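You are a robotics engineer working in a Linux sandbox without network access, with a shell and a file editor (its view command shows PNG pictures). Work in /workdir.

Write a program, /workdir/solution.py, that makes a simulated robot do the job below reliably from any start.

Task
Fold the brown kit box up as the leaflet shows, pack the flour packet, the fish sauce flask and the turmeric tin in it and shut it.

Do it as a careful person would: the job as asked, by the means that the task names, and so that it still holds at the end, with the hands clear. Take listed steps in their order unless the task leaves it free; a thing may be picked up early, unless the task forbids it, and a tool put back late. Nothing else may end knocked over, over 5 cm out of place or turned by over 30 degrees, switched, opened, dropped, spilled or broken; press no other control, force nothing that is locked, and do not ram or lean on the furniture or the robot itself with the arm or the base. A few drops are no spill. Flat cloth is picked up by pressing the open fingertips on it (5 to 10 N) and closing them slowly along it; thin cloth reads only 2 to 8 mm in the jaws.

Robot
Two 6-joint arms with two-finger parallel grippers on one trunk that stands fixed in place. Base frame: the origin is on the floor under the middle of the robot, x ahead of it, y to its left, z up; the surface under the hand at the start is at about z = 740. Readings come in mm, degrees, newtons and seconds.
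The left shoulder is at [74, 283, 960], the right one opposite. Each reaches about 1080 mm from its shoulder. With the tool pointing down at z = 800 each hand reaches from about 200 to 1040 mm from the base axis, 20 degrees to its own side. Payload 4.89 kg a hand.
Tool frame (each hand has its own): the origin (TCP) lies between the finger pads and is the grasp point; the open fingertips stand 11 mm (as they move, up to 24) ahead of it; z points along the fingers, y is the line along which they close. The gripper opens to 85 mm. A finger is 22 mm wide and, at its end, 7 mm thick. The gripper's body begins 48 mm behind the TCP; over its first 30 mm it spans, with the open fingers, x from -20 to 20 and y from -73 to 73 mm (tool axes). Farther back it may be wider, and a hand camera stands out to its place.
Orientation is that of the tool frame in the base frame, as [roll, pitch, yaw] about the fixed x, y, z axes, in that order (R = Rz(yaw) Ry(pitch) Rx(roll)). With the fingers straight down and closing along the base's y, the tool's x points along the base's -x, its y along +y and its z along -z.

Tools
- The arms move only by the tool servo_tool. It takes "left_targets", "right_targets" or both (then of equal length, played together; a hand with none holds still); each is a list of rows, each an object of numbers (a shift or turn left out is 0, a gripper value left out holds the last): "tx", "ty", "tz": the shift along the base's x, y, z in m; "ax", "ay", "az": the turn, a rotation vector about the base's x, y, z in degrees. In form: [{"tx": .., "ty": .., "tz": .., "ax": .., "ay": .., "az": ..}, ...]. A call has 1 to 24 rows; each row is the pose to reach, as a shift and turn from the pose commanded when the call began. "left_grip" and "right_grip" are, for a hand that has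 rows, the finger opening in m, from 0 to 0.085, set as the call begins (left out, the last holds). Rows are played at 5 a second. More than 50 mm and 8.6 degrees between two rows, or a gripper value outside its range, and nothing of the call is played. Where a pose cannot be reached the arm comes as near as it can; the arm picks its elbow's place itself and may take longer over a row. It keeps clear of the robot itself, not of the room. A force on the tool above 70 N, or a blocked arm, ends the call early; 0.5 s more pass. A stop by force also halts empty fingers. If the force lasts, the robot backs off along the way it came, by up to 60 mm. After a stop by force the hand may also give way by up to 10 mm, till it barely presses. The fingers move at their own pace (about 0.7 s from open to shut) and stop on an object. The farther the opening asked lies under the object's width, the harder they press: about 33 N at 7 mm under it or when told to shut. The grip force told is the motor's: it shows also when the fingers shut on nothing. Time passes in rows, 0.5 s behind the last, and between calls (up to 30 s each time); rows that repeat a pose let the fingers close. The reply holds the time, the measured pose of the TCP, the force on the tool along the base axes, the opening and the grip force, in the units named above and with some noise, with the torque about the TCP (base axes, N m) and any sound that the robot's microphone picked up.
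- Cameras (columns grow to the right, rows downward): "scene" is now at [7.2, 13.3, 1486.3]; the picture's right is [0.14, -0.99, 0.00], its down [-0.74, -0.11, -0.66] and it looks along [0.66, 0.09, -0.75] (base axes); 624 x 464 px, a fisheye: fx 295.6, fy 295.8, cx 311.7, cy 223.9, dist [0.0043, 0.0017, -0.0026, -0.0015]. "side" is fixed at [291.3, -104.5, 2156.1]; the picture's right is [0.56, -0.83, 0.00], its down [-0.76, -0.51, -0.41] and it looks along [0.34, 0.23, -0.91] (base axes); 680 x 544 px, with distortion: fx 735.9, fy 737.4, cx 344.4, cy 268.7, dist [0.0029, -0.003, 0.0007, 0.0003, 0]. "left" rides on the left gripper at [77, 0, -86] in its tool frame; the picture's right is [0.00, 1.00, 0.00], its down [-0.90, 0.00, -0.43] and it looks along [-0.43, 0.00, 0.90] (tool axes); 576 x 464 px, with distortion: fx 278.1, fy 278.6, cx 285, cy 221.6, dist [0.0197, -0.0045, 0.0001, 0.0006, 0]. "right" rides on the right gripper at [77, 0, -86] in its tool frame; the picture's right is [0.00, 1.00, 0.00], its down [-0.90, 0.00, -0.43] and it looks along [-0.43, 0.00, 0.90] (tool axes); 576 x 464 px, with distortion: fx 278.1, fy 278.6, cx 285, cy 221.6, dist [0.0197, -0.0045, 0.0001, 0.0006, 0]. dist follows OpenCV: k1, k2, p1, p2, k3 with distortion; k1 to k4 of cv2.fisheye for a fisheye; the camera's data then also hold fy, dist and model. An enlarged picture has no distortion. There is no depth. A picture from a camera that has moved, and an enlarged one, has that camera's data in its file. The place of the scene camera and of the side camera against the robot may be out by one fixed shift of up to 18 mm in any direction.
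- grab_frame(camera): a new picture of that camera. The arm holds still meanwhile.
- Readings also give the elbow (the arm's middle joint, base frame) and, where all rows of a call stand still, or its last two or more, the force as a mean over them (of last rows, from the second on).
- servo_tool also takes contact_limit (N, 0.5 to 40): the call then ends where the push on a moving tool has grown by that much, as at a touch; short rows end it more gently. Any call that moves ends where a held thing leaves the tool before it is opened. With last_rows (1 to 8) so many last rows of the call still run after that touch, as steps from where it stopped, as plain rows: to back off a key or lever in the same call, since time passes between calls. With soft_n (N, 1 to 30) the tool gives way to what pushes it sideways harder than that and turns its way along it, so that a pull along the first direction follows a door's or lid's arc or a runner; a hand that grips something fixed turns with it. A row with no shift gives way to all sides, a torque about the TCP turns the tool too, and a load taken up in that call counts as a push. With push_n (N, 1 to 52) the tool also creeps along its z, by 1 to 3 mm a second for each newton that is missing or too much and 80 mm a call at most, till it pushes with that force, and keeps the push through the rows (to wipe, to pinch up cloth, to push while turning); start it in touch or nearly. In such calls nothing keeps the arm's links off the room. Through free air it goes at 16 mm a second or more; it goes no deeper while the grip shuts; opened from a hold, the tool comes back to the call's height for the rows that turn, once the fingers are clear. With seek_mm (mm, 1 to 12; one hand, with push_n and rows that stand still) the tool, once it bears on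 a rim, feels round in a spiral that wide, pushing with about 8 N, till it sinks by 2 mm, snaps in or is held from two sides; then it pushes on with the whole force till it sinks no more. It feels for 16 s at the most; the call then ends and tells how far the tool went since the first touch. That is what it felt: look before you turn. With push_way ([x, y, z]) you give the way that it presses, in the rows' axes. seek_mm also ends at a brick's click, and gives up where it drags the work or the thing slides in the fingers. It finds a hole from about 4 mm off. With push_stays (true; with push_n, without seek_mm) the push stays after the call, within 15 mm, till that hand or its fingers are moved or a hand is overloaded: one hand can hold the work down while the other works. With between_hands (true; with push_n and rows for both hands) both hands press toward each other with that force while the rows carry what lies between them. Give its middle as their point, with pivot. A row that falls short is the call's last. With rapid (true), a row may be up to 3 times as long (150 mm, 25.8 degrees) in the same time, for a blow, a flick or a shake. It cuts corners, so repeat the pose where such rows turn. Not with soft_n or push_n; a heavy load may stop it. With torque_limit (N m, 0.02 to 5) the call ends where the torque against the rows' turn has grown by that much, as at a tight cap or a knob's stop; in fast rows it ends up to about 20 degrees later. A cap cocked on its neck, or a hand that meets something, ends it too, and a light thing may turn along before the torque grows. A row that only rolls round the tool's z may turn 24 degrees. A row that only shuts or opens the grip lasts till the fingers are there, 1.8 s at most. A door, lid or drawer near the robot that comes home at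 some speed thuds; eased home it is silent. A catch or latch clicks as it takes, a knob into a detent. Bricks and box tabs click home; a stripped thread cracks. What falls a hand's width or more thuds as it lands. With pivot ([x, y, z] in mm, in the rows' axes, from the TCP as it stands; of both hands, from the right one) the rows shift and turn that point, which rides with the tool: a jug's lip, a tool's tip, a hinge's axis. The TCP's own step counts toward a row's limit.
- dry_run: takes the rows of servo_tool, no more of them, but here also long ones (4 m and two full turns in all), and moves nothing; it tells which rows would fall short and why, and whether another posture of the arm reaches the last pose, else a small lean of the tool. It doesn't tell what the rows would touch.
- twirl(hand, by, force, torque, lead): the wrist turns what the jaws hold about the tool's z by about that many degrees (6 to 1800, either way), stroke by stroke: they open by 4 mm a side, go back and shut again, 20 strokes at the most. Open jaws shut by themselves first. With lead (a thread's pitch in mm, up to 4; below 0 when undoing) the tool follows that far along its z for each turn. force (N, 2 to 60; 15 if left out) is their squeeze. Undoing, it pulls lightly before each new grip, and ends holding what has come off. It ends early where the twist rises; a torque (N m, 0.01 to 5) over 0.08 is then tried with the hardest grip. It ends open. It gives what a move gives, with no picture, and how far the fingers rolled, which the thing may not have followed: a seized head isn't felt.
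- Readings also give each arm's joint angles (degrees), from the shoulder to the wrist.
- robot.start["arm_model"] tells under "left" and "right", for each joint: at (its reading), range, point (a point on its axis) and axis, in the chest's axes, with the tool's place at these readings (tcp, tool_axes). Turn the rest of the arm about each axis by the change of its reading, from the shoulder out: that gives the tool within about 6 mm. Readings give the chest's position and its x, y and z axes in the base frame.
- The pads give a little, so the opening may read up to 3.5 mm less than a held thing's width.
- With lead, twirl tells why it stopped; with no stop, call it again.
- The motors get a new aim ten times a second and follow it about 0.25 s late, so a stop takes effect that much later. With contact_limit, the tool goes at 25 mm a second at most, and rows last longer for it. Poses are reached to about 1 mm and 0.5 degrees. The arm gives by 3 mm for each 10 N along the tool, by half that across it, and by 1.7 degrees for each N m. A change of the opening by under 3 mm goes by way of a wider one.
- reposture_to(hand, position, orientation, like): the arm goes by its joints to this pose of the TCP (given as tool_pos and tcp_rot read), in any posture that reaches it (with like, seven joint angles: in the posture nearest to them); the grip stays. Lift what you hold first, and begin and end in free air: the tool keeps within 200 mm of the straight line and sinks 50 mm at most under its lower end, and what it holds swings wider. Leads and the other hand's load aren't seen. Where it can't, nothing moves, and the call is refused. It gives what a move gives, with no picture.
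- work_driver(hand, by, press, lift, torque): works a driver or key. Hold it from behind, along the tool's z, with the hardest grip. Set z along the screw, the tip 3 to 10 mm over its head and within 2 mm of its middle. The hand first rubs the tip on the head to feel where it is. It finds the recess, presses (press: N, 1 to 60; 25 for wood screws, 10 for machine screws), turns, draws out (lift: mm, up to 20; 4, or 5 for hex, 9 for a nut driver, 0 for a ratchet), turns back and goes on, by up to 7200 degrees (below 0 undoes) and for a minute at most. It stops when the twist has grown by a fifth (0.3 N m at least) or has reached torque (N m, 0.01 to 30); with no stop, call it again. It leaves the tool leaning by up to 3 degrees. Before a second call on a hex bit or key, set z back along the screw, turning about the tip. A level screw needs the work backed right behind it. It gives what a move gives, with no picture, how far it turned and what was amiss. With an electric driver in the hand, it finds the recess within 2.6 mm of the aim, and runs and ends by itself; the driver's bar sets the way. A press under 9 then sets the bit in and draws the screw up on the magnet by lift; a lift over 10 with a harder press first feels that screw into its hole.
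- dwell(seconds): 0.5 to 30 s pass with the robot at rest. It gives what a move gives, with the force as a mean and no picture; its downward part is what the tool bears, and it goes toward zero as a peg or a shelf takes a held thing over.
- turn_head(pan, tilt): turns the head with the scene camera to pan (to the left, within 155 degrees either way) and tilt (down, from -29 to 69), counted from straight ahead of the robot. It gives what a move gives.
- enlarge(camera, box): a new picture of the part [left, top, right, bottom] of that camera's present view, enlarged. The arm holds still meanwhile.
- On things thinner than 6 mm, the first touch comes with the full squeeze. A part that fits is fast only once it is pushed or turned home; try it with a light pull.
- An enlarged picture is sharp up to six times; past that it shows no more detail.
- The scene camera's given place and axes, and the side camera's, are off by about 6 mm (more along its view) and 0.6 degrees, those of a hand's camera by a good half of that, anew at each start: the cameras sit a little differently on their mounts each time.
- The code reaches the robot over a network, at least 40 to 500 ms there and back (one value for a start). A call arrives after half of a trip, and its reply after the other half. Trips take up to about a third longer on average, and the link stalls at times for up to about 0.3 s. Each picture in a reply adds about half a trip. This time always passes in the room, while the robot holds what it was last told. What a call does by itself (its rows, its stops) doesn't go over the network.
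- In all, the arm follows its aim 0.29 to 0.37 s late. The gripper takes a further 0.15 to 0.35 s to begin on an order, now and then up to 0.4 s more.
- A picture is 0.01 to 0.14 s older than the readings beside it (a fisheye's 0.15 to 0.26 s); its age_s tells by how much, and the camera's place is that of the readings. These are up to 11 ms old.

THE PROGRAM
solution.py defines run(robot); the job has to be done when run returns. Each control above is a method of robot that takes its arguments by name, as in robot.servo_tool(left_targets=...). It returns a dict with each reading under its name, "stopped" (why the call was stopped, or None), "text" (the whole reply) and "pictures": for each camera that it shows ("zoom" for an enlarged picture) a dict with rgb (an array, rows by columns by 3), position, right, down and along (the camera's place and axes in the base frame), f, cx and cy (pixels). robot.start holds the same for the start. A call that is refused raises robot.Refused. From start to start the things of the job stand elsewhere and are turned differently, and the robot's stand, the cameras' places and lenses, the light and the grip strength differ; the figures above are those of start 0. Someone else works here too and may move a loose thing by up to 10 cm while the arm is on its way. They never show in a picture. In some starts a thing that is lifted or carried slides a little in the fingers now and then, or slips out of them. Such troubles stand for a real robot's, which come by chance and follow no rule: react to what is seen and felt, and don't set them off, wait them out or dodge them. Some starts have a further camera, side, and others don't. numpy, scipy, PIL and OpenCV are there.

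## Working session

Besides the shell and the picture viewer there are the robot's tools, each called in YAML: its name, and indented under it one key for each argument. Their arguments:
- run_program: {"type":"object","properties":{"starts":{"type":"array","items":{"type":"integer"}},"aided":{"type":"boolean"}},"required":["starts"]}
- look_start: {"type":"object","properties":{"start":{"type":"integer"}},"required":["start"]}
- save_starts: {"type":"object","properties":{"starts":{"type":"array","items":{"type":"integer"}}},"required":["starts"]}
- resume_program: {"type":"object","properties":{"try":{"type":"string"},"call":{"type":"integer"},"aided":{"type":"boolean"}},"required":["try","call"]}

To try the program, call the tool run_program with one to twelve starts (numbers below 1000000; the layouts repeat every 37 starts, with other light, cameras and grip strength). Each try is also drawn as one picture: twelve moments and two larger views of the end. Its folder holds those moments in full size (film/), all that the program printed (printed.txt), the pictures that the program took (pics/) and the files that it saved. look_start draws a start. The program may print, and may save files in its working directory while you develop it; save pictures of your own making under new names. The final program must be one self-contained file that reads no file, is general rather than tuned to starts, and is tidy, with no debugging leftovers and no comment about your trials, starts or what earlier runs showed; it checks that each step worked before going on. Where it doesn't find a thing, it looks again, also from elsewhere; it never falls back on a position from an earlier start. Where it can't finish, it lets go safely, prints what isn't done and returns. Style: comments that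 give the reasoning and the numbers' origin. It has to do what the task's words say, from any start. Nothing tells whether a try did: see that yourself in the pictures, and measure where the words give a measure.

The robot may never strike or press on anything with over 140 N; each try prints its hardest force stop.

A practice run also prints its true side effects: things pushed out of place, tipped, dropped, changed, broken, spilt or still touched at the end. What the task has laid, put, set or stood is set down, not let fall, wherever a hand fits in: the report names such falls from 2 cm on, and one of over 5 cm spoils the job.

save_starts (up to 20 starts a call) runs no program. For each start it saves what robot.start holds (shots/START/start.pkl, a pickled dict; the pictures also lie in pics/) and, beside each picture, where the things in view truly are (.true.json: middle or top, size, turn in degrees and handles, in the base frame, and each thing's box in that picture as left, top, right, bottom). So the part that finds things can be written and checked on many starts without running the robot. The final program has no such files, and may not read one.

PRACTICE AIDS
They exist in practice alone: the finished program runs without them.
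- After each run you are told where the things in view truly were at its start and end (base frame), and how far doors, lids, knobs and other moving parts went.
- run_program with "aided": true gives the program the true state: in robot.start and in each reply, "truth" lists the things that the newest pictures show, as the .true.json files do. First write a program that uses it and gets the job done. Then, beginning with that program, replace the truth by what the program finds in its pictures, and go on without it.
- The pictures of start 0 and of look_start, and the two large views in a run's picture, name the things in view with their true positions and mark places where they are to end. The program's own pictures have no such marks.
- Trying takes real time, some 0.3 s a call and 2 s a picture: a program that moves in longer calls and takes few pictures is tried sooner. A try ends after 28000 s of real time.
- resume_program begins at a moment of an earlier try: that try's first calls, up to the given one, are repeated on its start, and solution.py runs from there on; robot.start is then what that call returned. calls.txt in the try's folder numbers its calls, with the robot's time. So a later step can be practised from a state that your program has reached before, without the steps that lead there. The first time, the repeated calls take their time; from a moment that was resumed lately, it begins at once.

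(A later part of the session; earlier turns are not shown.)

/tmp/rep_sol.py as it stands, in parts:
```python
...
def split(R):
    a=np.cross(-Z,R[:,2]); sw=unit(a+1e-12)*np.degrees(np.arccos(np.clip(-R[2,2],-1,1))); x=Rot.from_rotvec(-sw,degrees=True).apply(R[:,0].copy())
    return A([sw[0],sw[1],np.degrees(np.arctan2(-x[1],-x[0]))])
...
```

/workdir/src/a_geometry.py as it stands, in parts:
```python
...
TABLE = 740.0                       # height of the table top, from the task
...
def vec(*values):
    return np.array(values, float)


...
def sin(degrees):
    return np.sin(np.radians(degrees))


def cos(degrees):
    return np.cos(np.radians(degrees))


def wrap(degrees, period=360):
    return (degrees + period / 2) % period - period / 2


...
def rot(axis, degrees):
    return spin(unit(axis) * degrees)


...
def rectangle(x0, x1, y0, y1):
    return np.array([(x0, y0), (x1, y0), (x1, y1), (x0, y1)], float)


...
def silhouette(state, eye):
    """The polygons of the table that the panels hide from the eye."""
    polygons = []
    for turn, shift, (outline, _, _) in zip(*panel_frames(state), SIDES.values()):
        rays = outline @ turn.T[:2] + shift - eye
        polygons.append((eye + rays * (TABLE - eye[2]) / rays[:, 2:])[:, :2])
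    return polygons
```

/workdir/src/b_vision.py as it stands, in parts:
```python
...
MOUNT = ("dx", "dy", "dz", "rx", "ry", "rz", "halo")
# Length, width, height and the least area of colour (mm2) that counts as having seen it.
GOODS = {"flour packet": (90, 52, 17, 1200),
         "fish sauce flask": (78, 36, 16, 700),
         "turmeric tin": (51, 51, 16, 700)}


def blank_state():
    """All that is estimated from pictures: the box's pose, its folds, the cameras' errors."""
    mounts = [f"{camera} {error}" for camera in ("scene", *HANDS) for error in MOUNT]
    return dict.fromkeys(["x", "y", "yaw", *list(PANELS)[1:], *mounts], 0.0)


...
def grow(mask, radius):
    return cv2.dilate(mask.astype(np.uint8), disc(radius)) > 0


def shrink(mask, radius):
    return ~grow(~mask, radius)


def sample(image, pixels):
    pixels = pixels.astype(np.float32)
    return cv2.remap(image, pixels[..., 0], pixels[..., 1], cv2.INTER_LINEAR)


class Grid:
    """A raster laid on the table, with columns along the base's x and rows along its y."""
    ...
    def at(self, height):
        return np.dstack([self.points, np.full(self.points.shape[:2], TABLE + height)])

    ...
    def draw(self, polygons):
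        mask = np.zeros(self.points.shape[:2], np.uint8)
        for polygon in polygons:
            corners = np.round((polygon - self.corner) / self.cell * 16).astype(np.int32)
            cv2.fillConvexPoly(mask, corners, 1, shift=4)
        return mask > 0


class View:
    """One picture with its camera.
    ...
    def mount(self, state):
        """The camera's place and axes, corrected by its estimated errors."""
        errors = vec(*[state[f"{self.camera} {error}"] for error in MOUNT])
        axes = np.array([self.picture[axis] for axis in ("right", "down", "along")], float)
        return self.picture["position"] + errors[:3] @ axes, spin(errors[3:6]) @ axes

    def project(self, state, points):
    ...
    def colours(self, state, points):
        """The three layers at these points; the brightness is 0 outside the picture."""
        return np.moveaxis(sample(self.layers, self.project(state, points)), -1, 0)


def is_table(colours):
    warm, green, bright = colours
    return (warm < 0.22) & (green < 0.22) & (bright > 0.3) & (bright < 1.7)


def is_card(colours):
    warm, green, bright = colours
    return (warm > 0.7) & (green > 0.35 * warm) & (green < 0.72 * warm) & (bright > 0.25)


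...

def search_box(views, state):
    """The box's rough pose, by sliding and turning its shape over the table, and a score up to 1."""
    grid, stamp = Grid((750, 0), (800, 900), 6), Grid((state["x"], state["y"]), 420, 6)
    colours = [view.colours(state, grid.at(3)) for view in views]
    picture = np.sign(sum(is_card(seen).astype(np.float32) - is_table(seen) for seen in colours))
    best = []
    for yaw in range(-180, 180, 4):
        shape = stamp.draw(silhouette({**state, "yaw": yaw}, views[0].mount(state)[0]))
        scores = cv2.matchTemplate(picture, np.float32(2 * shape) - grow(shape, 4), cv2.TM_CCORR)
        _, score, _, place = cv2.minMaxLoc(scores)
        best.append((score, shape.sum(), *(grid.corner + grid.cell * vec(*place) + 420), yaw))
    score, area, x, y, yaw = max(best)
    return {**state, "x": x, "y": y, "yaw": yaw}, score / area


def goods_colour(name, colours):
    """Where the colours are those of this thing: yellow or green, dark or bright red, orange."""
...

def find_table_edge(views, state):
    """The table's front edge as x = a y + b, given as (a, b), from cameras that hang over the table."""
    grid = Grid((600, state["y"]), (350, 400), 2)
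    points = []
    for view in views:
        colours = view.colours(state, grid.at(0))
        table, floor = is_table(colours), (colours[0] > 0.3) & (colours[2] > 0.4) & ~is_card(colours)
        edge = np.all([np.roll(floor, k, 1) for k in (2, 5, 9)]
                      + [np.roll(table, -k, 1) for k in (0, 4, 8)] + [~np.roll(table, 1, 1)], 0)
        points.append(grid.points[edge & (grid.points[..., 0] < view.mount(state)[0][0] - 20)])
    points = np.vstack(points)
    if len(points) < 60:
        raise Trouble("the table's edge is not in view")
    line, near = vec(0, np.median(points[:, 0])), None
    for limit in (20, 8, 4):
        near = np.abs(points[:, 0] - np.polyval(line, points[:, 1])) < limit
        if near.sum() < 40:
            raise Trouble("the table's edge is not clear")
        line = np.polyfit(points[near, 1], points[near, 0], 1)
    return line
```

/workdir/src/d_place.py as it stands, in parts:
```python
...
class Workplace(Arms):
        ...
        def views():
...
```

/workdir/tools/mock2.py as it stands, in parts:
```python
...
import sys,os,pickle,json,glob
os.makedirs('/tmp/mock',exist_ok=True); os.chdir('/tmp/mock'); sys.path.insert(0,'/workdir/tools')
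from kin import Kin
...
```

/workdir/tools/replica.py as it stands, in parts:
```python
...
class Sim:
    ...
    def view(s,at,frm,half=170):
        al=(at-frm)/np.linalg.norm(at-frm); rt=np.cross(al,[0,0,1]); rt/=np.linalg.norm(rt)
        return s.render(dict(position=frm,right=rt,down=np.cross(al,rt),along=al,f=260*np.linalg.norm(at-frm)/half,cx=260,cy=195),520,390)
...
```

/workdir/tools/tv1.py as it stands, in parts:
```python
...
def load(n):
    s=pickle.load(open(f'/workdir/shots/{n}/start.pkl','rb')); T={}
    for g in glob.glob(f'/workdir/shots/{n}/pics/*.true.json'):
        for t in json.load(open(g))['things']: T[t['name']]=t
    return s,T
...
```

```bash
cd /workdir && ./last | cut -c1-260
```

```text
/workdir/runs/034_start3
  search 658 -36 -108 score 1.21
  search 652 -36 -112 score 1.19
  survey x650.0 y-37.2 yaw-110.0 err[-1.  -0.2  0. ]  edge 497.8 0.34 scene[-0.9  8.9  6.3 -0.2 -0.3 -0.1 -0. ] left[ 0.7  0.9  0.1 -0.   0.2 -0.2  0.5] right[ 1.5  2.5  0.1 -0.3 -0.2  0.2  0.3]
== survey call 14 t29 real28 
  good@15 scene flour packet [734.2 323.1] 14 err[ 0.2 -0.9] 0
  good@16 scene turmeric tin [ 827. -439.] 90 err[-5. -1.] 0
  good@17 scene fish sauce flask [ 618. -346.] 117 err[-5. -1.] -1
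  plan [ 678.1  -47.5 -110. ] [ 640.4  -33.8 -100.2] [602.6 -20.2 -90.3] {'fish sauce flask'}
  good@20 right fish sauce flask [ 622.8 -349.3] 118 err[-0.2 -4.3] -0
  track@30 place_blank n401 a0.98 x649.8 y-37.4 yaw-110.0 err[-1.2 -0.4  0. ] 
  good@31 scene flour packet [734.2 323.1] 14 err[ 0.2 -0.9] 0
  good@32 scene turmeric tin [ 827. -439.] 90 err[-5. -1.] 0
  good@36 left fish sauce flask None
  good@39 left fish sauce flask None
  good@42 right fish sauce flask None
  good@45 right fish sauce flask [ 625.8 -418.6] 117 err[1.8 1.4] -1
  plan [ 678.   -47.6 -110. ] [ 640.3  -33.9 -100.2] [602.6 -20.2 -90.3] 
  search 586 -18 -100 score 1.14
  track@55 place_blank n345 a0.04 x582.4 y-18.8 yaw-100.4 err[-0.6  0.2 -0.4] 
  good@56 scene flour packet [734.2 323.1] 14 err[ 0.2 -0.9] 0
  good@57 scene turmeric tin [ 827. -439.] 90 err[-5. -1.] 0
  good@61 left fish sauce flask None
  good@64 left fish sauce flask None
  good@67 right fish sauce flask [ 621.8 -419.6] 117 err[-2.2  0.4] -1
  plan [ 611.9  -24.2 -100.4] [607.3 -22.2 -95.4] [602.6 -20.2 -90.3] 
  search 580 -18 -100 score 1.14
  track@77 place_blank n346 a0.06 x578.2 y-18.2 yaw-99.7 err[-0.8 -0.2 -0.7] 
  good@78 scene flour packet [734.2 323.1] 14 err[ 0.2 -0.9] 0
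  good@79 scene turmeric tin [ 827. -439.] 90 err[-5. -1.] 0
  good@83 left fish sauce flask None
  good@86 left fish sauce flask None
  good@89 right fish sauce flask [ 621.4 -419.8] 117 err[-2.6  0.2] -1
  plan [607.8 -23.3 -99.7] [605.2 -21.7 -95. ] [602.6 -20.2 -90.3] 
  search 580 -18 -100 score 1.13
  track@99 place_blank n343 a0.06 x577.6 y-18.0 yaw-99.6 err[-0.4 -0.  -0.6] 
  good@100 scene flour packet [734.2 323.1] 14 err[ 0.2 -0.9] 0
  good@101 scene turmeric tin [ 827. -439.] 90 err[-5. -1.] 0
  good@105 left fish sauce flask None
  good@108 left fish sauce flask None
  good@111 right fish sauce flask [ 621.4 -419.8] 117 err[-2.6  0.2] -1
  plan [607.1 -23.  -99.6] [604.9 -21.6 -95. ] [602.6 -20.2 -90.3] 
  search 580 -18 -100 score 1.13
  track@121 place_blank n343 a0.07 x576.3 y-18.0 yaw-99.4 err[-0.7  0.  -0.4] 
  good@122 scene flour packet [734.2 323.1] 14 err[ 0.2 -0.9] 0
  good@123 scene turmeric tin [ 827. -439.] 90 err[-5. -1.] 0
  good@127 left fish sauce flask None
  good@130 left fish sauce flask None
  good@133 right fish sauce flask [ 620.8 -420.1] 115 err[-3.2 -0.1] -3
  plan [605.9 -22.9 -99.4] [604.3 -21.5 -94.9] [602.6 -20.2 -90.3] 
  search 580 -12 -100 score 1.12
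  track@143 place_blank n345 a0.07 x576.3 y-17.7 yaw-99.3 err[-0.7 -0.7 -0.3] 
  good@144 scene flour packet [734.2 323.1] 14 err[ 0.2 -0.9] 0
  good@145 scene turmeric tin [ 827. -439.] 90 err[-5. -1.] 0
  good@149 left fish sauce flask None
  good@152 left fish sauce flask None
  good@155 right fish sauce flask None
  good@158 right fish sauce flask None
```

```bash
cd /workdir && ls L/pics | sed -n '1,40p' | tr '\n' ' '; cat tools/mont.py; sed -n 1,40p tools/tv1.py; python3 - <<'E'
import json,glob
print({tuple(t['foot_top_z']) for f in glob.glob('/workdir/shots/*/pics/*.true.json') for t in json.load(open(f))['things'] if t['name']=='brown kit box'})
E
```

```text
000_left.json 000_left.png 000_right.json 000_right.png 000_scene.json 000_scene.png 000_side.json 000_side.png 003_scene.json 003_scene.png 005_left.json 005_left.png 008_left.json 008_left.png 012_right.json 012_right.png 015_right.json 015_right.png 017_zoom.json 017_zoom.png 018_zoom.json 018_zoom.png 020_zoom.json 020_zoom.png 021_zoom.json 021_zoom.png 022_scene.json 022_scene.png 025_right.json 025_right.png 038_zoom.json 038_zoom.png 039_zoom.json 039_zoom.png 040_zoom.json 040_zoom.png 041_zoom.json 041_zoom.png 043_left.json 043_left.png import sys,pickle,numpy as np,cv2
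ims=[]
for s in range(37):
    d=pickle.load(open(f'shots/{s}/start.pkl','rb'))
    im=d['pictures']['scene']['rgb'][40:300,120:520]
    im=im.copy(); cv2.putText(im,str(s),(5,20),0,0.7,(255,0,0),2); ims.append(im)
for k in range(2):
    sub=ims[k*20:k*20+20]
    while len(sub)<20: sub.append(np.zeros_like(ims[0]))
    cv2.imwrite(f'pics/mont{k}.png',np.vstack([np.hstack(sub[i*4:i*4+4]) for i in range(5)])[:,:,::-1])
import sys,pickle,json,glob,time
exec(open('/workdir/src/a_geometry.py').read()+open('/workdir/src/b_vision.py').read())
np.set_printoptions(suppress=True,precision=1)
def draw(view,st,reach=3,k=2):
    im=cv2.resize(view.picture['rgb'],None,fx=k,fy=k); m=match_edges(view,st,reach); px=view.project(st,rim_points(panel_frames(st),m[0],m[1]))
    for p,f,a in zip(px,m[3],m[1]): cv2.circle(im,tuple(np.int32(np.clip((p+.5)*k-.5,-999,9999)*8)),10,(255,0,0) if np.isnan(f[0]) else (0,255,0) if a else (255,255,255),-1,16,3)
    return im
def load(n):
    s=pickle.load(open(f'/workdir/shots/{n}/start.pkl','rb')); T={}
    for g in glob.glob(f'/workdir/shots/{n}/pics/*.true.json'):
        for t in json.load(open(g))['things']: T[t['name']]=t
    return s,T
def mounts(*cams): return {f'{c} {e}':(1 if e=='halo' else (12 if c=='scene' else 3) if e[0]=='d' else (.6 if c=='scene' else .35)) for c in cams for e in MOUNT}
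if __name__=='__main__':
  for n in range(37):
    s,T=load(n); V={c:View(c,s['pictures'][c]) for c in('scene','left','right')}; b=T['brown kit box']; t0=time.time()
    st=search_blank(V['scene'],blank_state()); E=lambda st:vec(st['x']-b['centre'][0],st['y']-b['centre'][1],wrap(st['yaw']-b['yaw'])); e0=E(st)
    st,k=fit_box([V['left'],V['right']],st,dict(x=20,y=20,yaw=3),(30,20,12,8,5)); e1=E(st)
    st,k=fit_box([V['scene']],st,mounts('scene'),(30,20,12,8,5))
    st,k=fit_box(list(V.values()),st,dict(x=20,y=20,yaw=3,**mounts('scene','left','right')),(8,5,3,2.5))
    try: ed=find_table_edge([V['left'],V['right']],st); ed=(round(ed[0]),round(np.degrees(ed[1]),1))
    except Trouble as e: ed=None
    out=[]
    for nm in GOODS:
        t=T[nm]; G=Grid((750,0),(400,750),2); al=(G.points[...,0]>(ed[0] if ed else 380)-15)&~grow(G.draw(flat_outlines(st['x'],st['y'],st['yaw'])),1)
        g=find_good(V['scene'],st,nm,G,al); h=find_good(V['left' if 'flour' in nm else 'right'],st,nm,Grid(t['centre'][:2],130,1))
        f=lambda g:None if g is None else '(%.0f %.0f a%.0f %.0fx%.0f)'%(*(g[0]-t['centre'][:2]),wrap(g[1]-t['yaw'],180)*('tin' not in nm),g[2],g[3])
        out+=[f(g),f(h)]
    print(n,e0,E(st),[round(agreement(v,st)[1],2) for v in V.values()].__repr__().replace('np.float64',''),ed,*out,'%.1fs'%(time.time()-t0))
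{(740.0, 743.0)}
```

```bash
cd /workdir && cat > tools/sheet.py <<'E'
"sheet.py out w file... : montage"
import sys,cv2,numpy as np
out,w,*fs=sys.argv[1:]; w=int(w); ims=[]
for f in fs:
    im=cv2.imread(f); h=int(w*0.8); k=min(w/im.shape[1],h/im.shape[0]); im=cv2.resize(im,None,fx=k,fy=k,interpolation=cv2.INTER_AREA)
    c=np.zeros((h,w,3),np.uint8); c[:im.shape[0],:im.shape[1]]=im[:h,:w]; cv2.putText(c,f.split('/')[-1][:-4],(4,16),0,.5,(0,255,255),1); ims.append(c)
n=max(1,min(len(ims),1600//w))
while len(ims)%n: ims.append(0*ims[0])
cv2.imwrite(out,np.vstack([np.hstack(ims[i:i+n]) for i in range(0,len(ims),n)]))
E
ls L/pics/*.png | sed -n '20,26p' | tr '\n' ' '; python3 tools/sheet.py pics/a.jpg 520 L/pics/003_scene.png L/pics/040_zoom.png L/pics/041_zoom.png $(ls L/pics/*right.png | sed -n '5,6p') L/pics/025_right.png; cat L/pics/040_zoom.json
```

```text
L/pics/043_left.png L/pics/048_left.png L/pics/052_right.png L/pics/056_right.png L/pics/064_zoom.png L/pics/069_zoom.png L/pics/070_scene.png {"position": [8.7, -0.0, 1487.0], "right": [-0.0007, -1.0, 0.0], "down": [-0.744, 0.0005, -0.6682], "along": [0.6682, -0.0005, -0.744], "f": 719.2, "cx": 36.3, "cy": 348.2, "age_s": 0.223}
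```

View /workdir/pics/a.jpg

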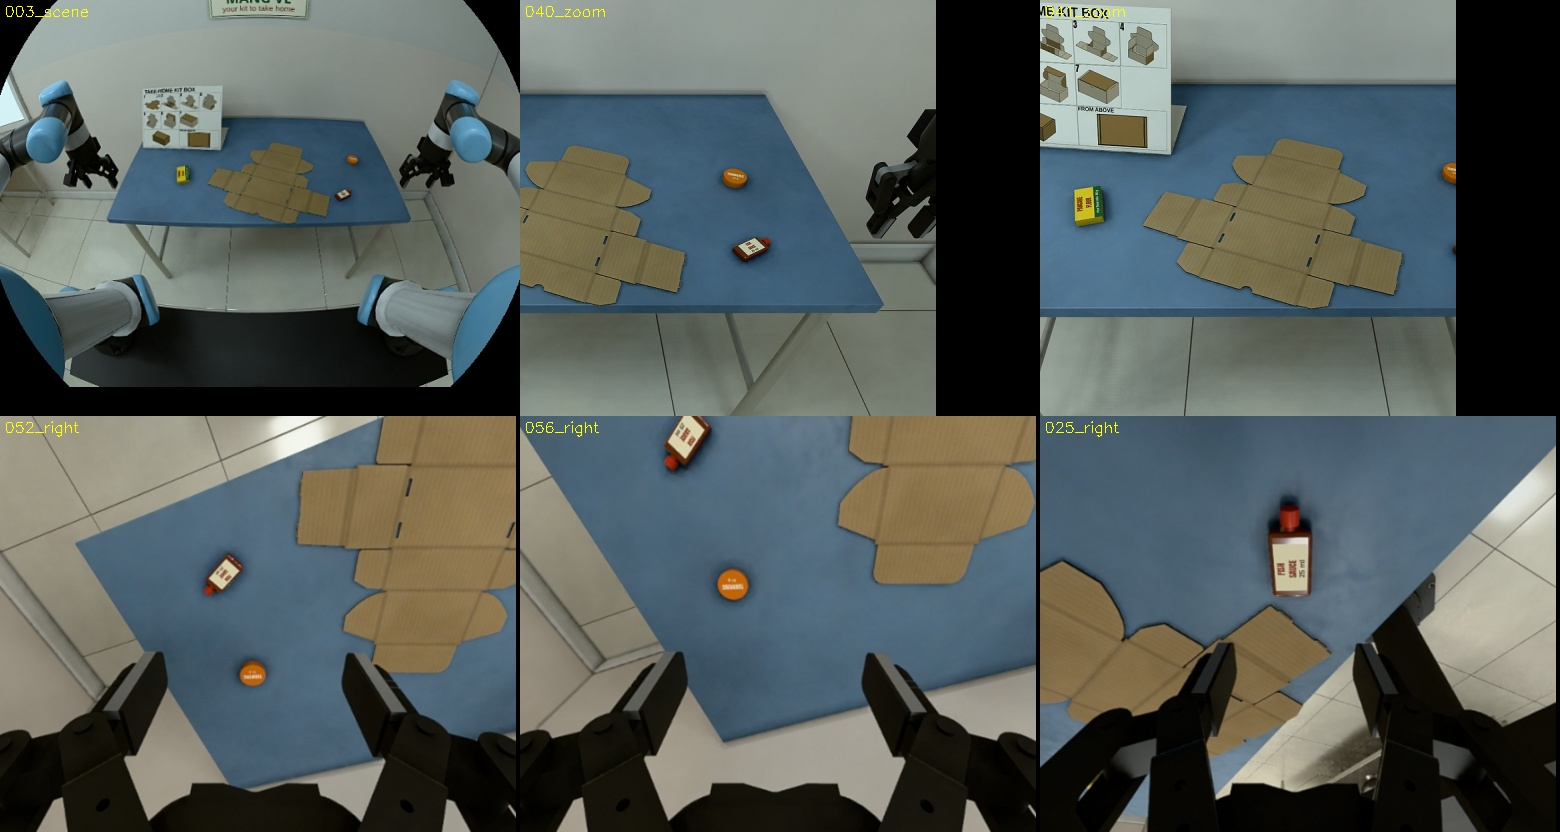

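```bash
cd /workdir && cat > tools/gd.py <<'E'
"dataset of (view, name, truth) for goods"
import sys; sys.path.insert(0,'/workdir/tools')
exec(open('/workdir/tools/tv1.py').read().split("if __name__")[0])
def pic(path):
    p=json.load(open(path[:-4]+'.json')); p['rgb']=cv2.imread(path)[:,:,::-1].copy(); p['position']=vec(*p['position']); return p
def dataset():
    D=[]
    for n in range(37):
        s,T=load(n)
        for c in('scene','left','right'):
            D.append((f's{n}{c[0]}',View(c,s['pictures'][c]),blank_state(),{k:(vec(*T[k]['centre'][:2]),T[k]['yaw']) for k in GOODS}))
    for run,rng,tr in (('034_start3',(39,999),{'flour packet':(734,324,14),'fish sauce flask':(624,-420,-62),'turmeric tin':(832,-438,0)}),('034_start3',(3,25),{'flour packet':(734,324,14),'fish sauce flask':(623,-345,-62),'turmeric tin':(832,-438,0)}),
        ('033_start20',(3,25),{'flour packet':(607,433,167),'fish sauce flask':(630,-241,66),'turmeric tin':(537,-135,0)}),('033_start20',(52,99),{'flour packet':(617,441,167),'fish sauce flask':(630,-241,66),'turmeric tin':(528,-321,0)})):
        st=pickle.load(open(f'/workdir/runs/{run}/state_14.pkl','rb'))['state']
        for f in sorted(glob.glob(f'/workdir/runs/{run}/pics/*.png')):
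            k,c=f.split('/')[-1][:-4].split('_')
            if rng[0]<=int(k)<=min(rng[1],100) and c!='side': D.append((run[:3]+'.'+k+c[0],View('scene' if c=='zoom' else c,pic(f)),st,{a:(vec(*b[:2]),b[2]) for a,b in tr.items()}))
    return D
def visible(v,st,c):
    g=Grid(c,52,4); return (v.colours(st,g.at(8))[2]>0).all()
if __name__=='__main__':
    D=dataset(); ims=[]
    name=[k for k in GOODS if sys.argv[1] in k][0]
    for tag,v,st,T in D:
        c,a=T[name]
        if not visible(v,st,c) or (tag[0]=='s' and tag[-1]=='s' and len(ims)%3): continue
        u,w=np.meshgrid(np.arange(-60,60,1.),np.arange(-40,40,1.)); P=np.dstack([c[0]+u*cos(a)-w*sin(a),c[1]+u*sin(a)+w*cos(a),u*0+TABLE+14])
        rgb=sample(v.picture['rgb'],v.project(st,P)); col=v.colours(st,P); cl=np.zeros_like(rgb)
        cl[is_table(col)]=(0,0,160); cl[is_card(col)]=(120,120,120); cl[goods_colour('turmeric tin',col)]=(255,140,0); cl[goods_colour('flour packet',col)]=(255,255,0); cl[goods_colour('fish sauce flask',col)]=(255,0,0)
        im=np.hstack([rgb,cl]); cv2.putText(im,tag,(1,9),0,.35,(255,255,255)); ims.append(im)
    print(len(ims)); ims=ims[:36]+ims[-24:]
    while len(ims)%6: ims.append(ims[0]*0)
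    cv2.imwrite('/workdir/pics/a.png',np.vstack([np.hstack(ims[i:i+6]) for i in range(0,len(ims),6)])[:,:,::-1])
E
python3 tools/gd.py flask
```

```text
79
```

View /workdir/pics/a.png

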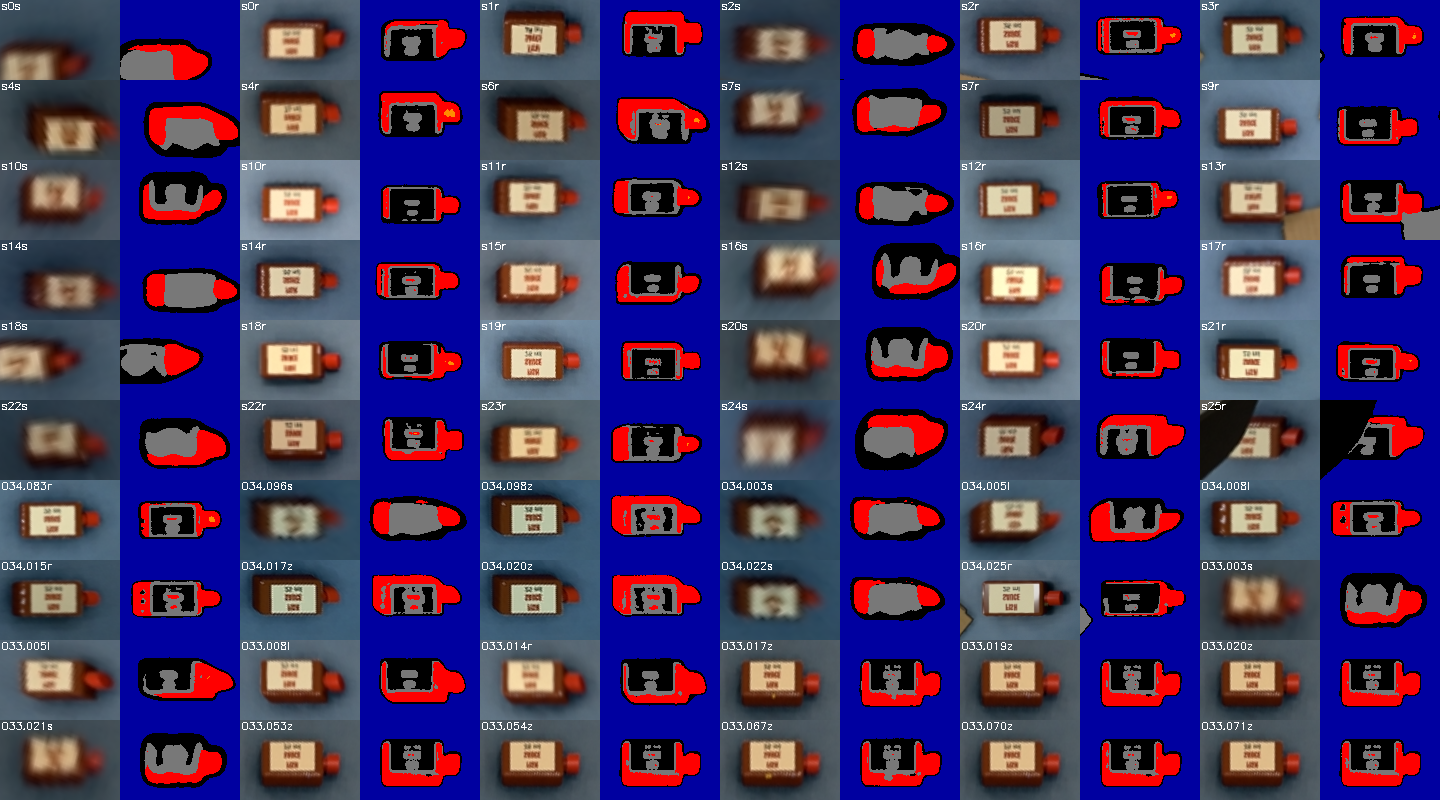

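```bash
cd /workdir && python3 - <<'E'
p='src/b_vision.py'; s=open(p).read()
a=s.index('def search_box'); b=s.index('def find_table_edge')
s=s[:a]+'''def match_shape(picture, grid, shapes, rim, allowed=1):
    """Slide shapes (angle -> polygons about the origin) over a map of +1 (thing) and -1 (other).

    A shape scores 1 where the thing fills it and none of a rim around it. Returns the best
    score, place and angle.
    """
    half = np.ceil((max(np.abs(np.vstack(shape)).max() for shape in shapes.values()) + rim) / grid.cell)
    stamp, best = Grid((0, 0), half * grid.cell, grid.cell), []
    for angle, polygons in shapes.items():
        shape = stamp.draw(polygons)
        kernel = np.float32(2 * shape) - grow(shape, rim / grid.cell)
        scores = cv2.filter2D(picture, -1, kernel / np.abs(kernel).sum(), borderType=cv2.BORDER_CONSTANT)
        _, score, _, (column, row) = cv2.minMaxLoc(scores * allowed)
        best.append((score, grid.points[row, column], angle))
    return max(best, key=lambda match: match[0])


def search_box(views, state):
    """The box's rough pose, from its shape alone, and how well that matches (up to 1)."""
    grid, eye = Grid((750, 0), (700, 900), 6), views[0].mount(state)[0]
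    colours = [view.colours(state, grid.at(3)) for view in views]
    picture = np.sign(sum(np.float32(is_card(seen)) - is_table(seen) for seen in colours))
    shapes = {yaw: [polygon - (state["x"], state["y"]) for polygon in silhouette({**state, "yaw": yaw}, eye)]
              for yaw in range(-180, 180, 4)}
    score, (x, y), yaw = match_shape(picture, grid, shapes, 24)
    return {**state, "x": x, "y": y, "yaw": yaw}, score


def goods_colour(name, colours):
    """Where the colours are those of this thing: yellow or green, orange, or dark red."""
    warm, green, bright = colours
    red = warm - green
    if name == "flour packet":
        return (green > 0.5) & (green > 0.69 * warm) & (bright > 0.3)
    orange = (red > 0.62) & (green > 0.42 * warm) & (warm > 1.35) & (bright > 1.1)
    return orange if name == "turmeric tin" else (red > 0.6) & (green < 0.56 * warm) & ~orange


def find_good(view, state, name, grid):
    """The middle of a thing that lies flat and the direction of its long side, or None.

    Its colour tells roughly where it is, its footprint exactly. The footprint is what the thing
    covers both at the height of its top and at the table's, as its sides lean away from the camera.
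    """
    length, _, height, least = GOODS[name]
    coloured = np.float32(goods_colour(name, view.colours(state, grid.at(height))))
    share = cv2.blur(coloured, (int(length / grid.cell),) * 2) * length ** 2 / least
    shapes = {angle: [part @ rot(Z, angle)[:2, :2].T for part in FOOTPRINTS[name]]
              for angle in range(0, SYMMETRY[name], 2)}
    matches = []
    while share.max() > 1 and len(matches) < 4:
        middle = grid.points.reshape(-1, 2)[np.argmax(share)]
        share[np.linalg.norm(grid.points - middle, axis=-1) < 80] = 0
        near = Grid(middle, 90, 1.5)
        top, foot = view.colours(state, near.at(height)), view.colours(state, near.at(0))
        card = grow(shrink(is_card(top), 12 / near.cell), 12 / near.cell)      # wider than any label
        thing = ~is_table(top) & ~is_table(foot) & ~card & ((top[2] > 0.35) | (top[0] > 0.6))
        picture = cv2.GaussianBlur(np.float32(2 * thing) - 1, (0, 0), 1)
        matches.append(match_shape(picture, near, shapes, 8, np.linalg.norm(near.points - middle, axis=-1) < 35))
    score, middle, angle = max(matches, key=lambda match: match[0], default=(0, None, None))
    return (middle, angle, score) if score > 0.3 else None


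'''+s[b:]
s=s.replace('''# Length, width, height and the least area of colour (mm2) that counts as having seen it.
GOODS = {"flour packet": (90, 52, 17, 1200),
         "fish sauce flask": (78, 36, 16, 700),
         "turmeric tin": (51, 51, 16, 700)}
''','''# Length, width, height, and half the least area (mm2) that shows the thing's own colour.
GOODS = {"flour packet": (90, 52, 17, 1500),
         "fish sauce flask": (78, 36, 16, 300),
         "turmeric tin": (51, 51, 16, 600)}
FOOTPRINTS = {"flour packet": [rectangle(-45, 45, -26, 26)],
              "fish sauce flask": [rectangle(-39, 22, -18, 18), rectangle(22, 39, -8, 8)],
              "turmeric tin": [25.5 * np.array([(cos(a), sin(a)) for a in range(0, 360, 15)])]}
SYMMETRY = {"flour packet": 180, "fish sauce flask": 360, "turmeric tin": 1}
''')
open(p,'w').write(s)
E
cat > tools/gt.py <<'E'
exec(open('/workdir/tools/gd.py').read().split("if __name__=='__main__':\n    D")[0])
D=dataset(); G=Grid((750,0),(420,720),2); R={k:[] for k in GOODS}; t0=time.time(); n=0
for tag,v,st,T in D:
    if tag[-1]=='s': continue
    for k,(c,a) in T.items():
        r=find_good(v,st,k,G); vis=visible(v,st,c); n+=1
        if r is None:
            if vis: print('MISS',tag,k)
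            continue
        e=r[0]-c; ea=wrap(r[1]-a,180)*('tin' not in k)
        if np.linalg.norm(e)>15 or abs(ea)>6 or r[2]<.7: print('FALSE' if np.linalg.norm(e)>30 else 'weak',tag,k,e,ea,round(r[2],2),vis)
        else: R[k].append((*e,ea,r[2]))
for k in R: a=np.array(R[k]); print(k,len(a),'rms',np.sqrt((a[:,:3]**2).mean(0)),'max',abs(a[:,:3]).max(0),'score',np.percentile(a[:,3],[0,10,50,100])*100)
print((time.time()-t0)/n)
E
python3 tools/gt.py | cut -c1-110
```

```text
MISS s0r turmeric tin
weak s2r turmeric tin [-4.  -4.5] -0.0 0.4 False
MISS s3r turmeric tin
MISS s5r turmeric tin
weak s6l fish sauce flask [2.5 1.5] 10.0 0.56 False
MISS s7r turmeric tin
weak s8r turmeric tin [1. 0.] -0.0 0.47 True
MISS s9r turmeric tin
weak s11r turmeric tin [-1.5 -4.5] -0.0 0.56 True
MISS s12r turmeric tin
FALSE s13l fish sauce flask [-5. 33.] 40.0 0.33 False
MISS s13r turmeric tin
MISS s14r turmeric tin
MISS s15l flour packet
weak s15r turmeric tin [ 0.5 -2. ] -0.0 0.45 True
weak s16l fish sauce flask [ 4.5 16.5] 4.0 0.51 False
MISS s16r turmeric tin
MISS s17l flour packet
MISS s17r turmeric tin
weak s19r turmeric tin [ 0.5 -1. ] -0.0 0.5 True
weak s20r turmeric tin [ 2.5 -3.5] -0.0 0.49 True
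weak s21l fish sauce flask [-3. -7.] 2.0 0.65 False
weak s22r turmeric tin [5.  3.5] 0.0 0.54 True
weak s23l flour packet [ 1.  -2.5] 0.0 0.37 True
FALSE s23l fish sauce flask [188.5 790. ] 4.0 0.32 False
weak s23r turmeric tin [-1.   1.5] 0.0 0.54 True
MISS s24r turmeric tin
weak s25l flour packet [-5.  -5.5] -2.0 0.63 True
weak s25r fish sauce flask [ 1. -1.] 3.0 0.61 True
weak s25r turmeric tin [-1.5  7.5] -0.0 0.42 True
weak s27l flour packet [-5. -7.] 0.0 0.66 True
weak s27l fish sauce flask [10.  26.5] -3.0 0.33 False
weak s28r turmeric tin [7.5 2.5] 0.0 0.44 True
weak s29r turmeric tin [2.  4.5] 0.0 0.39 True
FALSE s30l fish sauce flask [-156.5  155.5] 33.0 0.44 True
FALSE s30l turmeric tin [-84.5 677. ] 0.0 0.51 False
MISS s30r turmeric tin
weak s31r turmeric tin [3.  7.5] 0.0 0.45 True
weak s32r turmeric tin [ 2.  -5.5] 0.0 0.49 False
weak s33l turmeric tin [0.  6.5] 0.0 0.44 True
MISS s33r turmeric tin
weak s34l turmeric tin [2.  6.5] -0.0 0.59 False
FALSE s34r fish sauce flask [ -7.  -44.5] -56.0 0.63 True
MISS s35r turmeric tin
MISS s36r turmeric tin
weak 034.040z turmeric tin [-2.5 -2. ] 0.0 0.58 True
weak 034.041z turmeric tin [-1.  3.] 0.0 0.42 False
weak 034.052r turmeric tin [ 1.  -1.5] 0.0 0.41 True
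weak 034.056r turmeric tin [-0.5  0. ] 0.0 0.56 True
weak 034.069z fish sauce flask [-11.5  18.5] 4.0 0.35 False
weak 034.069z turmeric tin [-1. -2.] 0.0 0.59 False
weak 034.072z turmeric tin [-2.5 -2. ] 0.0 0.58 True
weak 034.073z turmeric tin [-1.  3.] 0.0 0.42 False
weak 034.083r turmeric tin [ 0.5 -1.5] 0.0 0.47 True
weak 034.095z fish sauce flask [-11.5  18.5] 4.0 0.34 False
weak 034.095z turmeric tin [-2.5 -3. ] 0.0 0.59 False
weak 034.098z turmeric tin [-1. -2.] 0.0 0.55 True
weak 034.099z turmeric tin [-1.  3.] 0.0 0.42 False
MISS 034.005l turmeric tin
weak 034.008l turmeric tin [-1. -3.] 0.0 0.5 True
weak 034.012r flour packet [0. 1.] 2.0 0.65 True
weak 034.015r turmeric tin [-1. -3.] 0.0 0.5 True
weak 034.017z turmeric tin [-2.5 -3. ] 0.0 0.58 True
weak 034.020z turmeric tin [-1. -2.] 0.0 0.56 True
weak 034.021z turmeric tin [-1.  3.] 0.0 0.42 False
MISS 034.025r flour packet
MISS 033.005l turmeric tin
weak 033.008l flour packet [ 0.  -1.5] 1.0 0.37 True
weak 033.008l turmeric tin [ 4.  -5.5] 0.0 0.43 True
weak 033.012r flour packet [ 1.  -2.5] 1.0 0.55 True
FALSE 033.012r fish sauce flask [-282.   589.5] -64.0 0.31 False
weak 033.012r turmeric tin [ 3. -3.] 0.0 0.49 False
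weak 033.014r flour packet [ 0. -1.] -1.0 0.64 True
weak 033.014r turmeric tin [ 4. -5.] 0.0 0.4 True
weak 033.061z flour packet [-2.5 -4. ] 1.0 0.55 False
FALSE 033.061z fish sauce flask [ 76.  294.5] -66.0 0.62 False
flour packet 56 rms [2.3 2.5 0.6] max [ 8. 11.  1.] score [76.1 85.7 87.9 89.7]
fish sauce flask 59 rms [2.4 2.7 1.6] max [8.5 7.5 4. ] score [76.4 80.  83.2 87.2]
turmeric tin 14 rms [2.3 1.4 0. ] max [3.5 2.  0. ] score [82.  83.8 85.8 87.2]
0.3427293088701036
```

```bash
cd /workdir && python3 - <<'E'
p='src/b_vision.py'; s=open(p).read()
s=s.replace('''        card = grow(shrink(is_card(top), 12 / near.cell), 12 / near.cell)      # wider than any label
        thing = ~is_table(top) & ~is_table(foot) & ~card & ((top[2] > 0.35) | (top[0] > 0.6))
        picture = cv2.GaussianBlur(np.float32(2 * thing) - 1, (0, 0), 1)
''','''        # The box is paler than the tin and the packet, and wider than the flask's label.
        card = grow(shrink(is_card(top) & (top[0] < 1.35), 12 / near.cell), 12 / near.cell)
        hidden = (top[2] < 0.35) & (top[0] < 0.6)   # by the black hand, or outside the picture
        picture = np.select([is_table(top) | is_table(foot) | card, hidden], [-1, 0], 1)
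        picture = cv2.GaussianBlur(np.float32(picture), (0, 0), 1)
''').replace("if score > 0.3 else","if score > 0.5 else")
open(p,'w').write(s)
E
python3 tools/gt.py | cut -c1-110
```

```text
weak s6l fish sauce flask [ 2.5 -4.5] 4.0 0.56 False
MISS s15l flour packet
weak s16l fish sauce flask [-1.5  9. ] 4.0 0.54 False
MISS s17l flour packet
weak s21l fish sauce flask [-3. -7.] 4.0 0.64 False
weak s25l flour packet [-5.  -5.5] -2.0 0.69 True
weak s25r fish sauce flask [ 1. -1.] 3.0 0.61 True
MISS s30l fish sauce flask
FALSE s30l turmeric tin [-84.5 677. ] 0.0 0.51 False
weak s34l turmeric tin [0.5 5. ] -0.0 0.62 False
FALSE s34r fish sauce flask [ -7.  -44.5] -56.0 0.61 True
MISS 034.025r flour packet
weak 033.008l flour packet [ 0.  -1.5] 1.0 0.7 True
weak 033.061z flour packet [-2.5 -4. ] -1.0 0.54 False
flour packet 61 rms [2.3 2.6 0.7] max [ 8. 11.  2.] score [73.  81.6 87.8 89.7]
fish sauce flask 59 rms [2.4 2.7 1.6] max [8.5 7.5 4. ] score [72.9 79.9 82.9 87.2]
turmeric tin 60 rms [2.3 2.9 0. ] max [7. 8. 0.] score [72.8 80.5 84.2 87.7]
0.344554379913542
```

```bash
cd /workdir && sed -i 's/return (middle, angle, score) if score > 0.5 else None/return (middle, angle) if score > 0.66 else None         # a thing in full view scores over 0.72/' src/b_vision.py && python3 tools/sheet.py pics/a.jpg 300 shots/15/pics/000_left.png shots/17/pics/000_left.png shots/30/pics/000_left.png shots/34/pics/000_right.png runs/034_start3/pics/025_right.png
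```

```text
(no output)
```

View /workdir/pics/a.jpg

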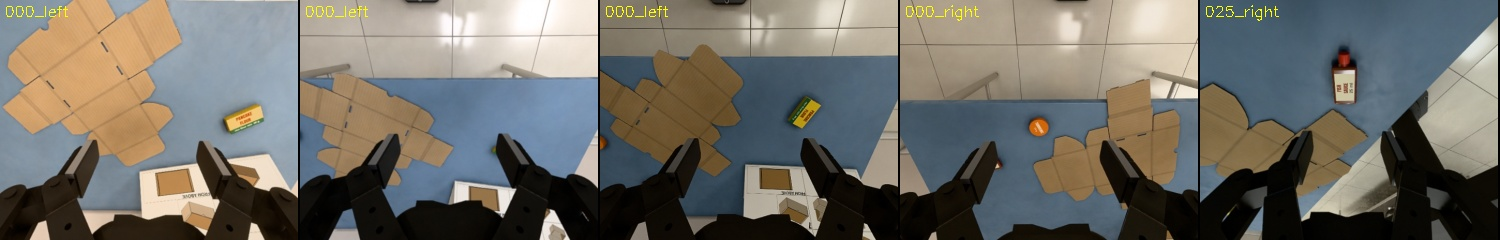

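```bash
cd /workdir && cat > /tmp/c.py <<'E'
exec(open('/workdir/tools/gd.py').read().split("if __name__=='__main__':\n    D")[0])
np.set_printoptions(precision=2)
rows=[]
for tag,v,st,T in dataset():
    if tag[-1]=='s' : continue
    c,a=T['flour packet']
    if not visible(v,st,c): continue
    col=v.colours(st,Grid(c,20,1).at(17)); y=col[2]>np.percentile(col[2],60)
    if np.median(col[2])<.5: continue
    b=vec(*[load(int(tag[1:-1]))[1]['brown kit box']['centre'][:2]])[0] if tag[0]=='s' else (st['x'],st['y'])
    cc=v.colours(st,Grid(b,50,1).at(3)); m=is_card(cc)
    rows.append((np.median(col[0][y]),np.median(col[1][y]),np.median(col[1][y]/col[0][y]),goods_colour('flour packet',col).mean(),np.median(cc[0][m]) if m.any() else 0,np.median((cc[1]/cc[0])[m]) if m.any() else 0,tag))
for r in sorted(rows)[:7]+sorted(rows,key=lambda r:r[2])[:5]+sorted(rows,key=lambda r:-r[4])[:3]+sorted(rows,key=lambda r:-r[5])[:3]: print(vec(*r[:6]),r[6])
E
python3 /tmp/c.py
```

```text
[0.9  0.57 0.64 0.15 0.82 0.56] s15l
[1.07 0.76 0.71 0.41 0.84 0.57] s10l
[1.09 0.76 0.69 0.36 0.86 0.56] 033.012r
[1.2  0.84 0.71 0.48 0.92 0.58] s23l
[1.22 0.86 0.7  0.46 0.95 0.59] 033.008l
[1.25 0.89 0.71 0.54 0.85 0.57] 033.014r
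[1.27 0.9  0.71 0.65 0.89 0.57] s27l
[0.9  0.57 0.64 0.15 0.82 0.56] s15l
[1.09 0.76 0.69 0.36 0.86 0.56] 033.012r
[1.79 1.26 0.69 0.2  0.96 0.56] s25l
[1.22 0.86 0.7  0.46 0.95 0.59] 033.008l
[1.07 0.76 0.71 0.41 0.84 0.57] s10l
[2.26 1.78 0.79 0.94 1.18 0.58] s30l
[2.07 1.62 0.79 0.89 1.09 0.58] s34l
[2.28 1.84 0.81 0.91 1.08 0.59] s35l
[1.83 1.49 0.82 0.9  0.95 0.59] s6l
[2.28 1.84 0.81 0.91 1.08 0.59] s35l
[1.22 0.86 0.7  0.46 0.95 0.59] 033.008l/tmp/c.py:12: RuntimeWarning: invalid value encountered in divide
  rows.append((np.median(col[0][y]),np.median(col[1][y]),np.median(col[1][y]/col[0][y]),goods_colour('flour packet',col).mean(),np.median(cc[0][m]) if m.any() else 0,np.median((cc[1]/cc[0])[m]) if m.any() else 0,tag))
```

```bash
cd /workdir && python3 - <<'E'
p='src/b_vision.py'; s=open(p).read()
s=s.replace('''        card = grow(shrink(is_card(top) & (top[0] < 1.35), 12 / near.cell), 12 / near.cell)
''','''        box = grow(near.draw(silhouette(state, view.mount(state)[0])), 25 / near.cell)
        card = grow(shrink(box & is_card(top) & (top[0] < 1.35), 12 / near.cell), 12 / near.cell)
''').replace("(green > 0.69 * warm)","(green > 0.65 * warm)").replace("(90, 52, 17, 1500)","(90, 52, 17, 600)")
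open(p,'w').write(s)
p='tools/gd.py'; s=open(p).read()
s=s.replace("View(c,s['pictures'][c]),blank_state(),","View(c,s['pictures'][c]),{**blank_state(),'x':T['brown kit box']['centre'][0],'y':T['brown kit box']['centre'][1],'yaw':T['brown kit box']['yaw']},")
open(p,'w').write(s)
p='tools/gt.py'; s=open(p).read()
s=s.replace("r=find_good(v,st,k,G);","r=find_good(v,st,k,G); r=r and (*r,1);")
open(p,'w').write(s)
E
python3 tools/gt.py | cut -c1-110
```

```text
MISS s17l flour packet
MISS s25r fish sauce flask
MISS s30l fish sauce flask
MISS s34r fish sauce flask
MISS 034.025r flour packet
flour packet 64 rms [2.4 2.8 0.7] max [ 8. 11.  2.] score [100. 100. 100. 100.]
fish sauce flask 59 rms [2.4 2.7 1.6] max [8.5 7.5 4. ] score [100. 100. 100. 100.]
turmeric tin 60 rms [2.3 2.9 0. ] max [7. 8. 0.] score [100. 100. 100. 100.]
0.5485454837481181
```

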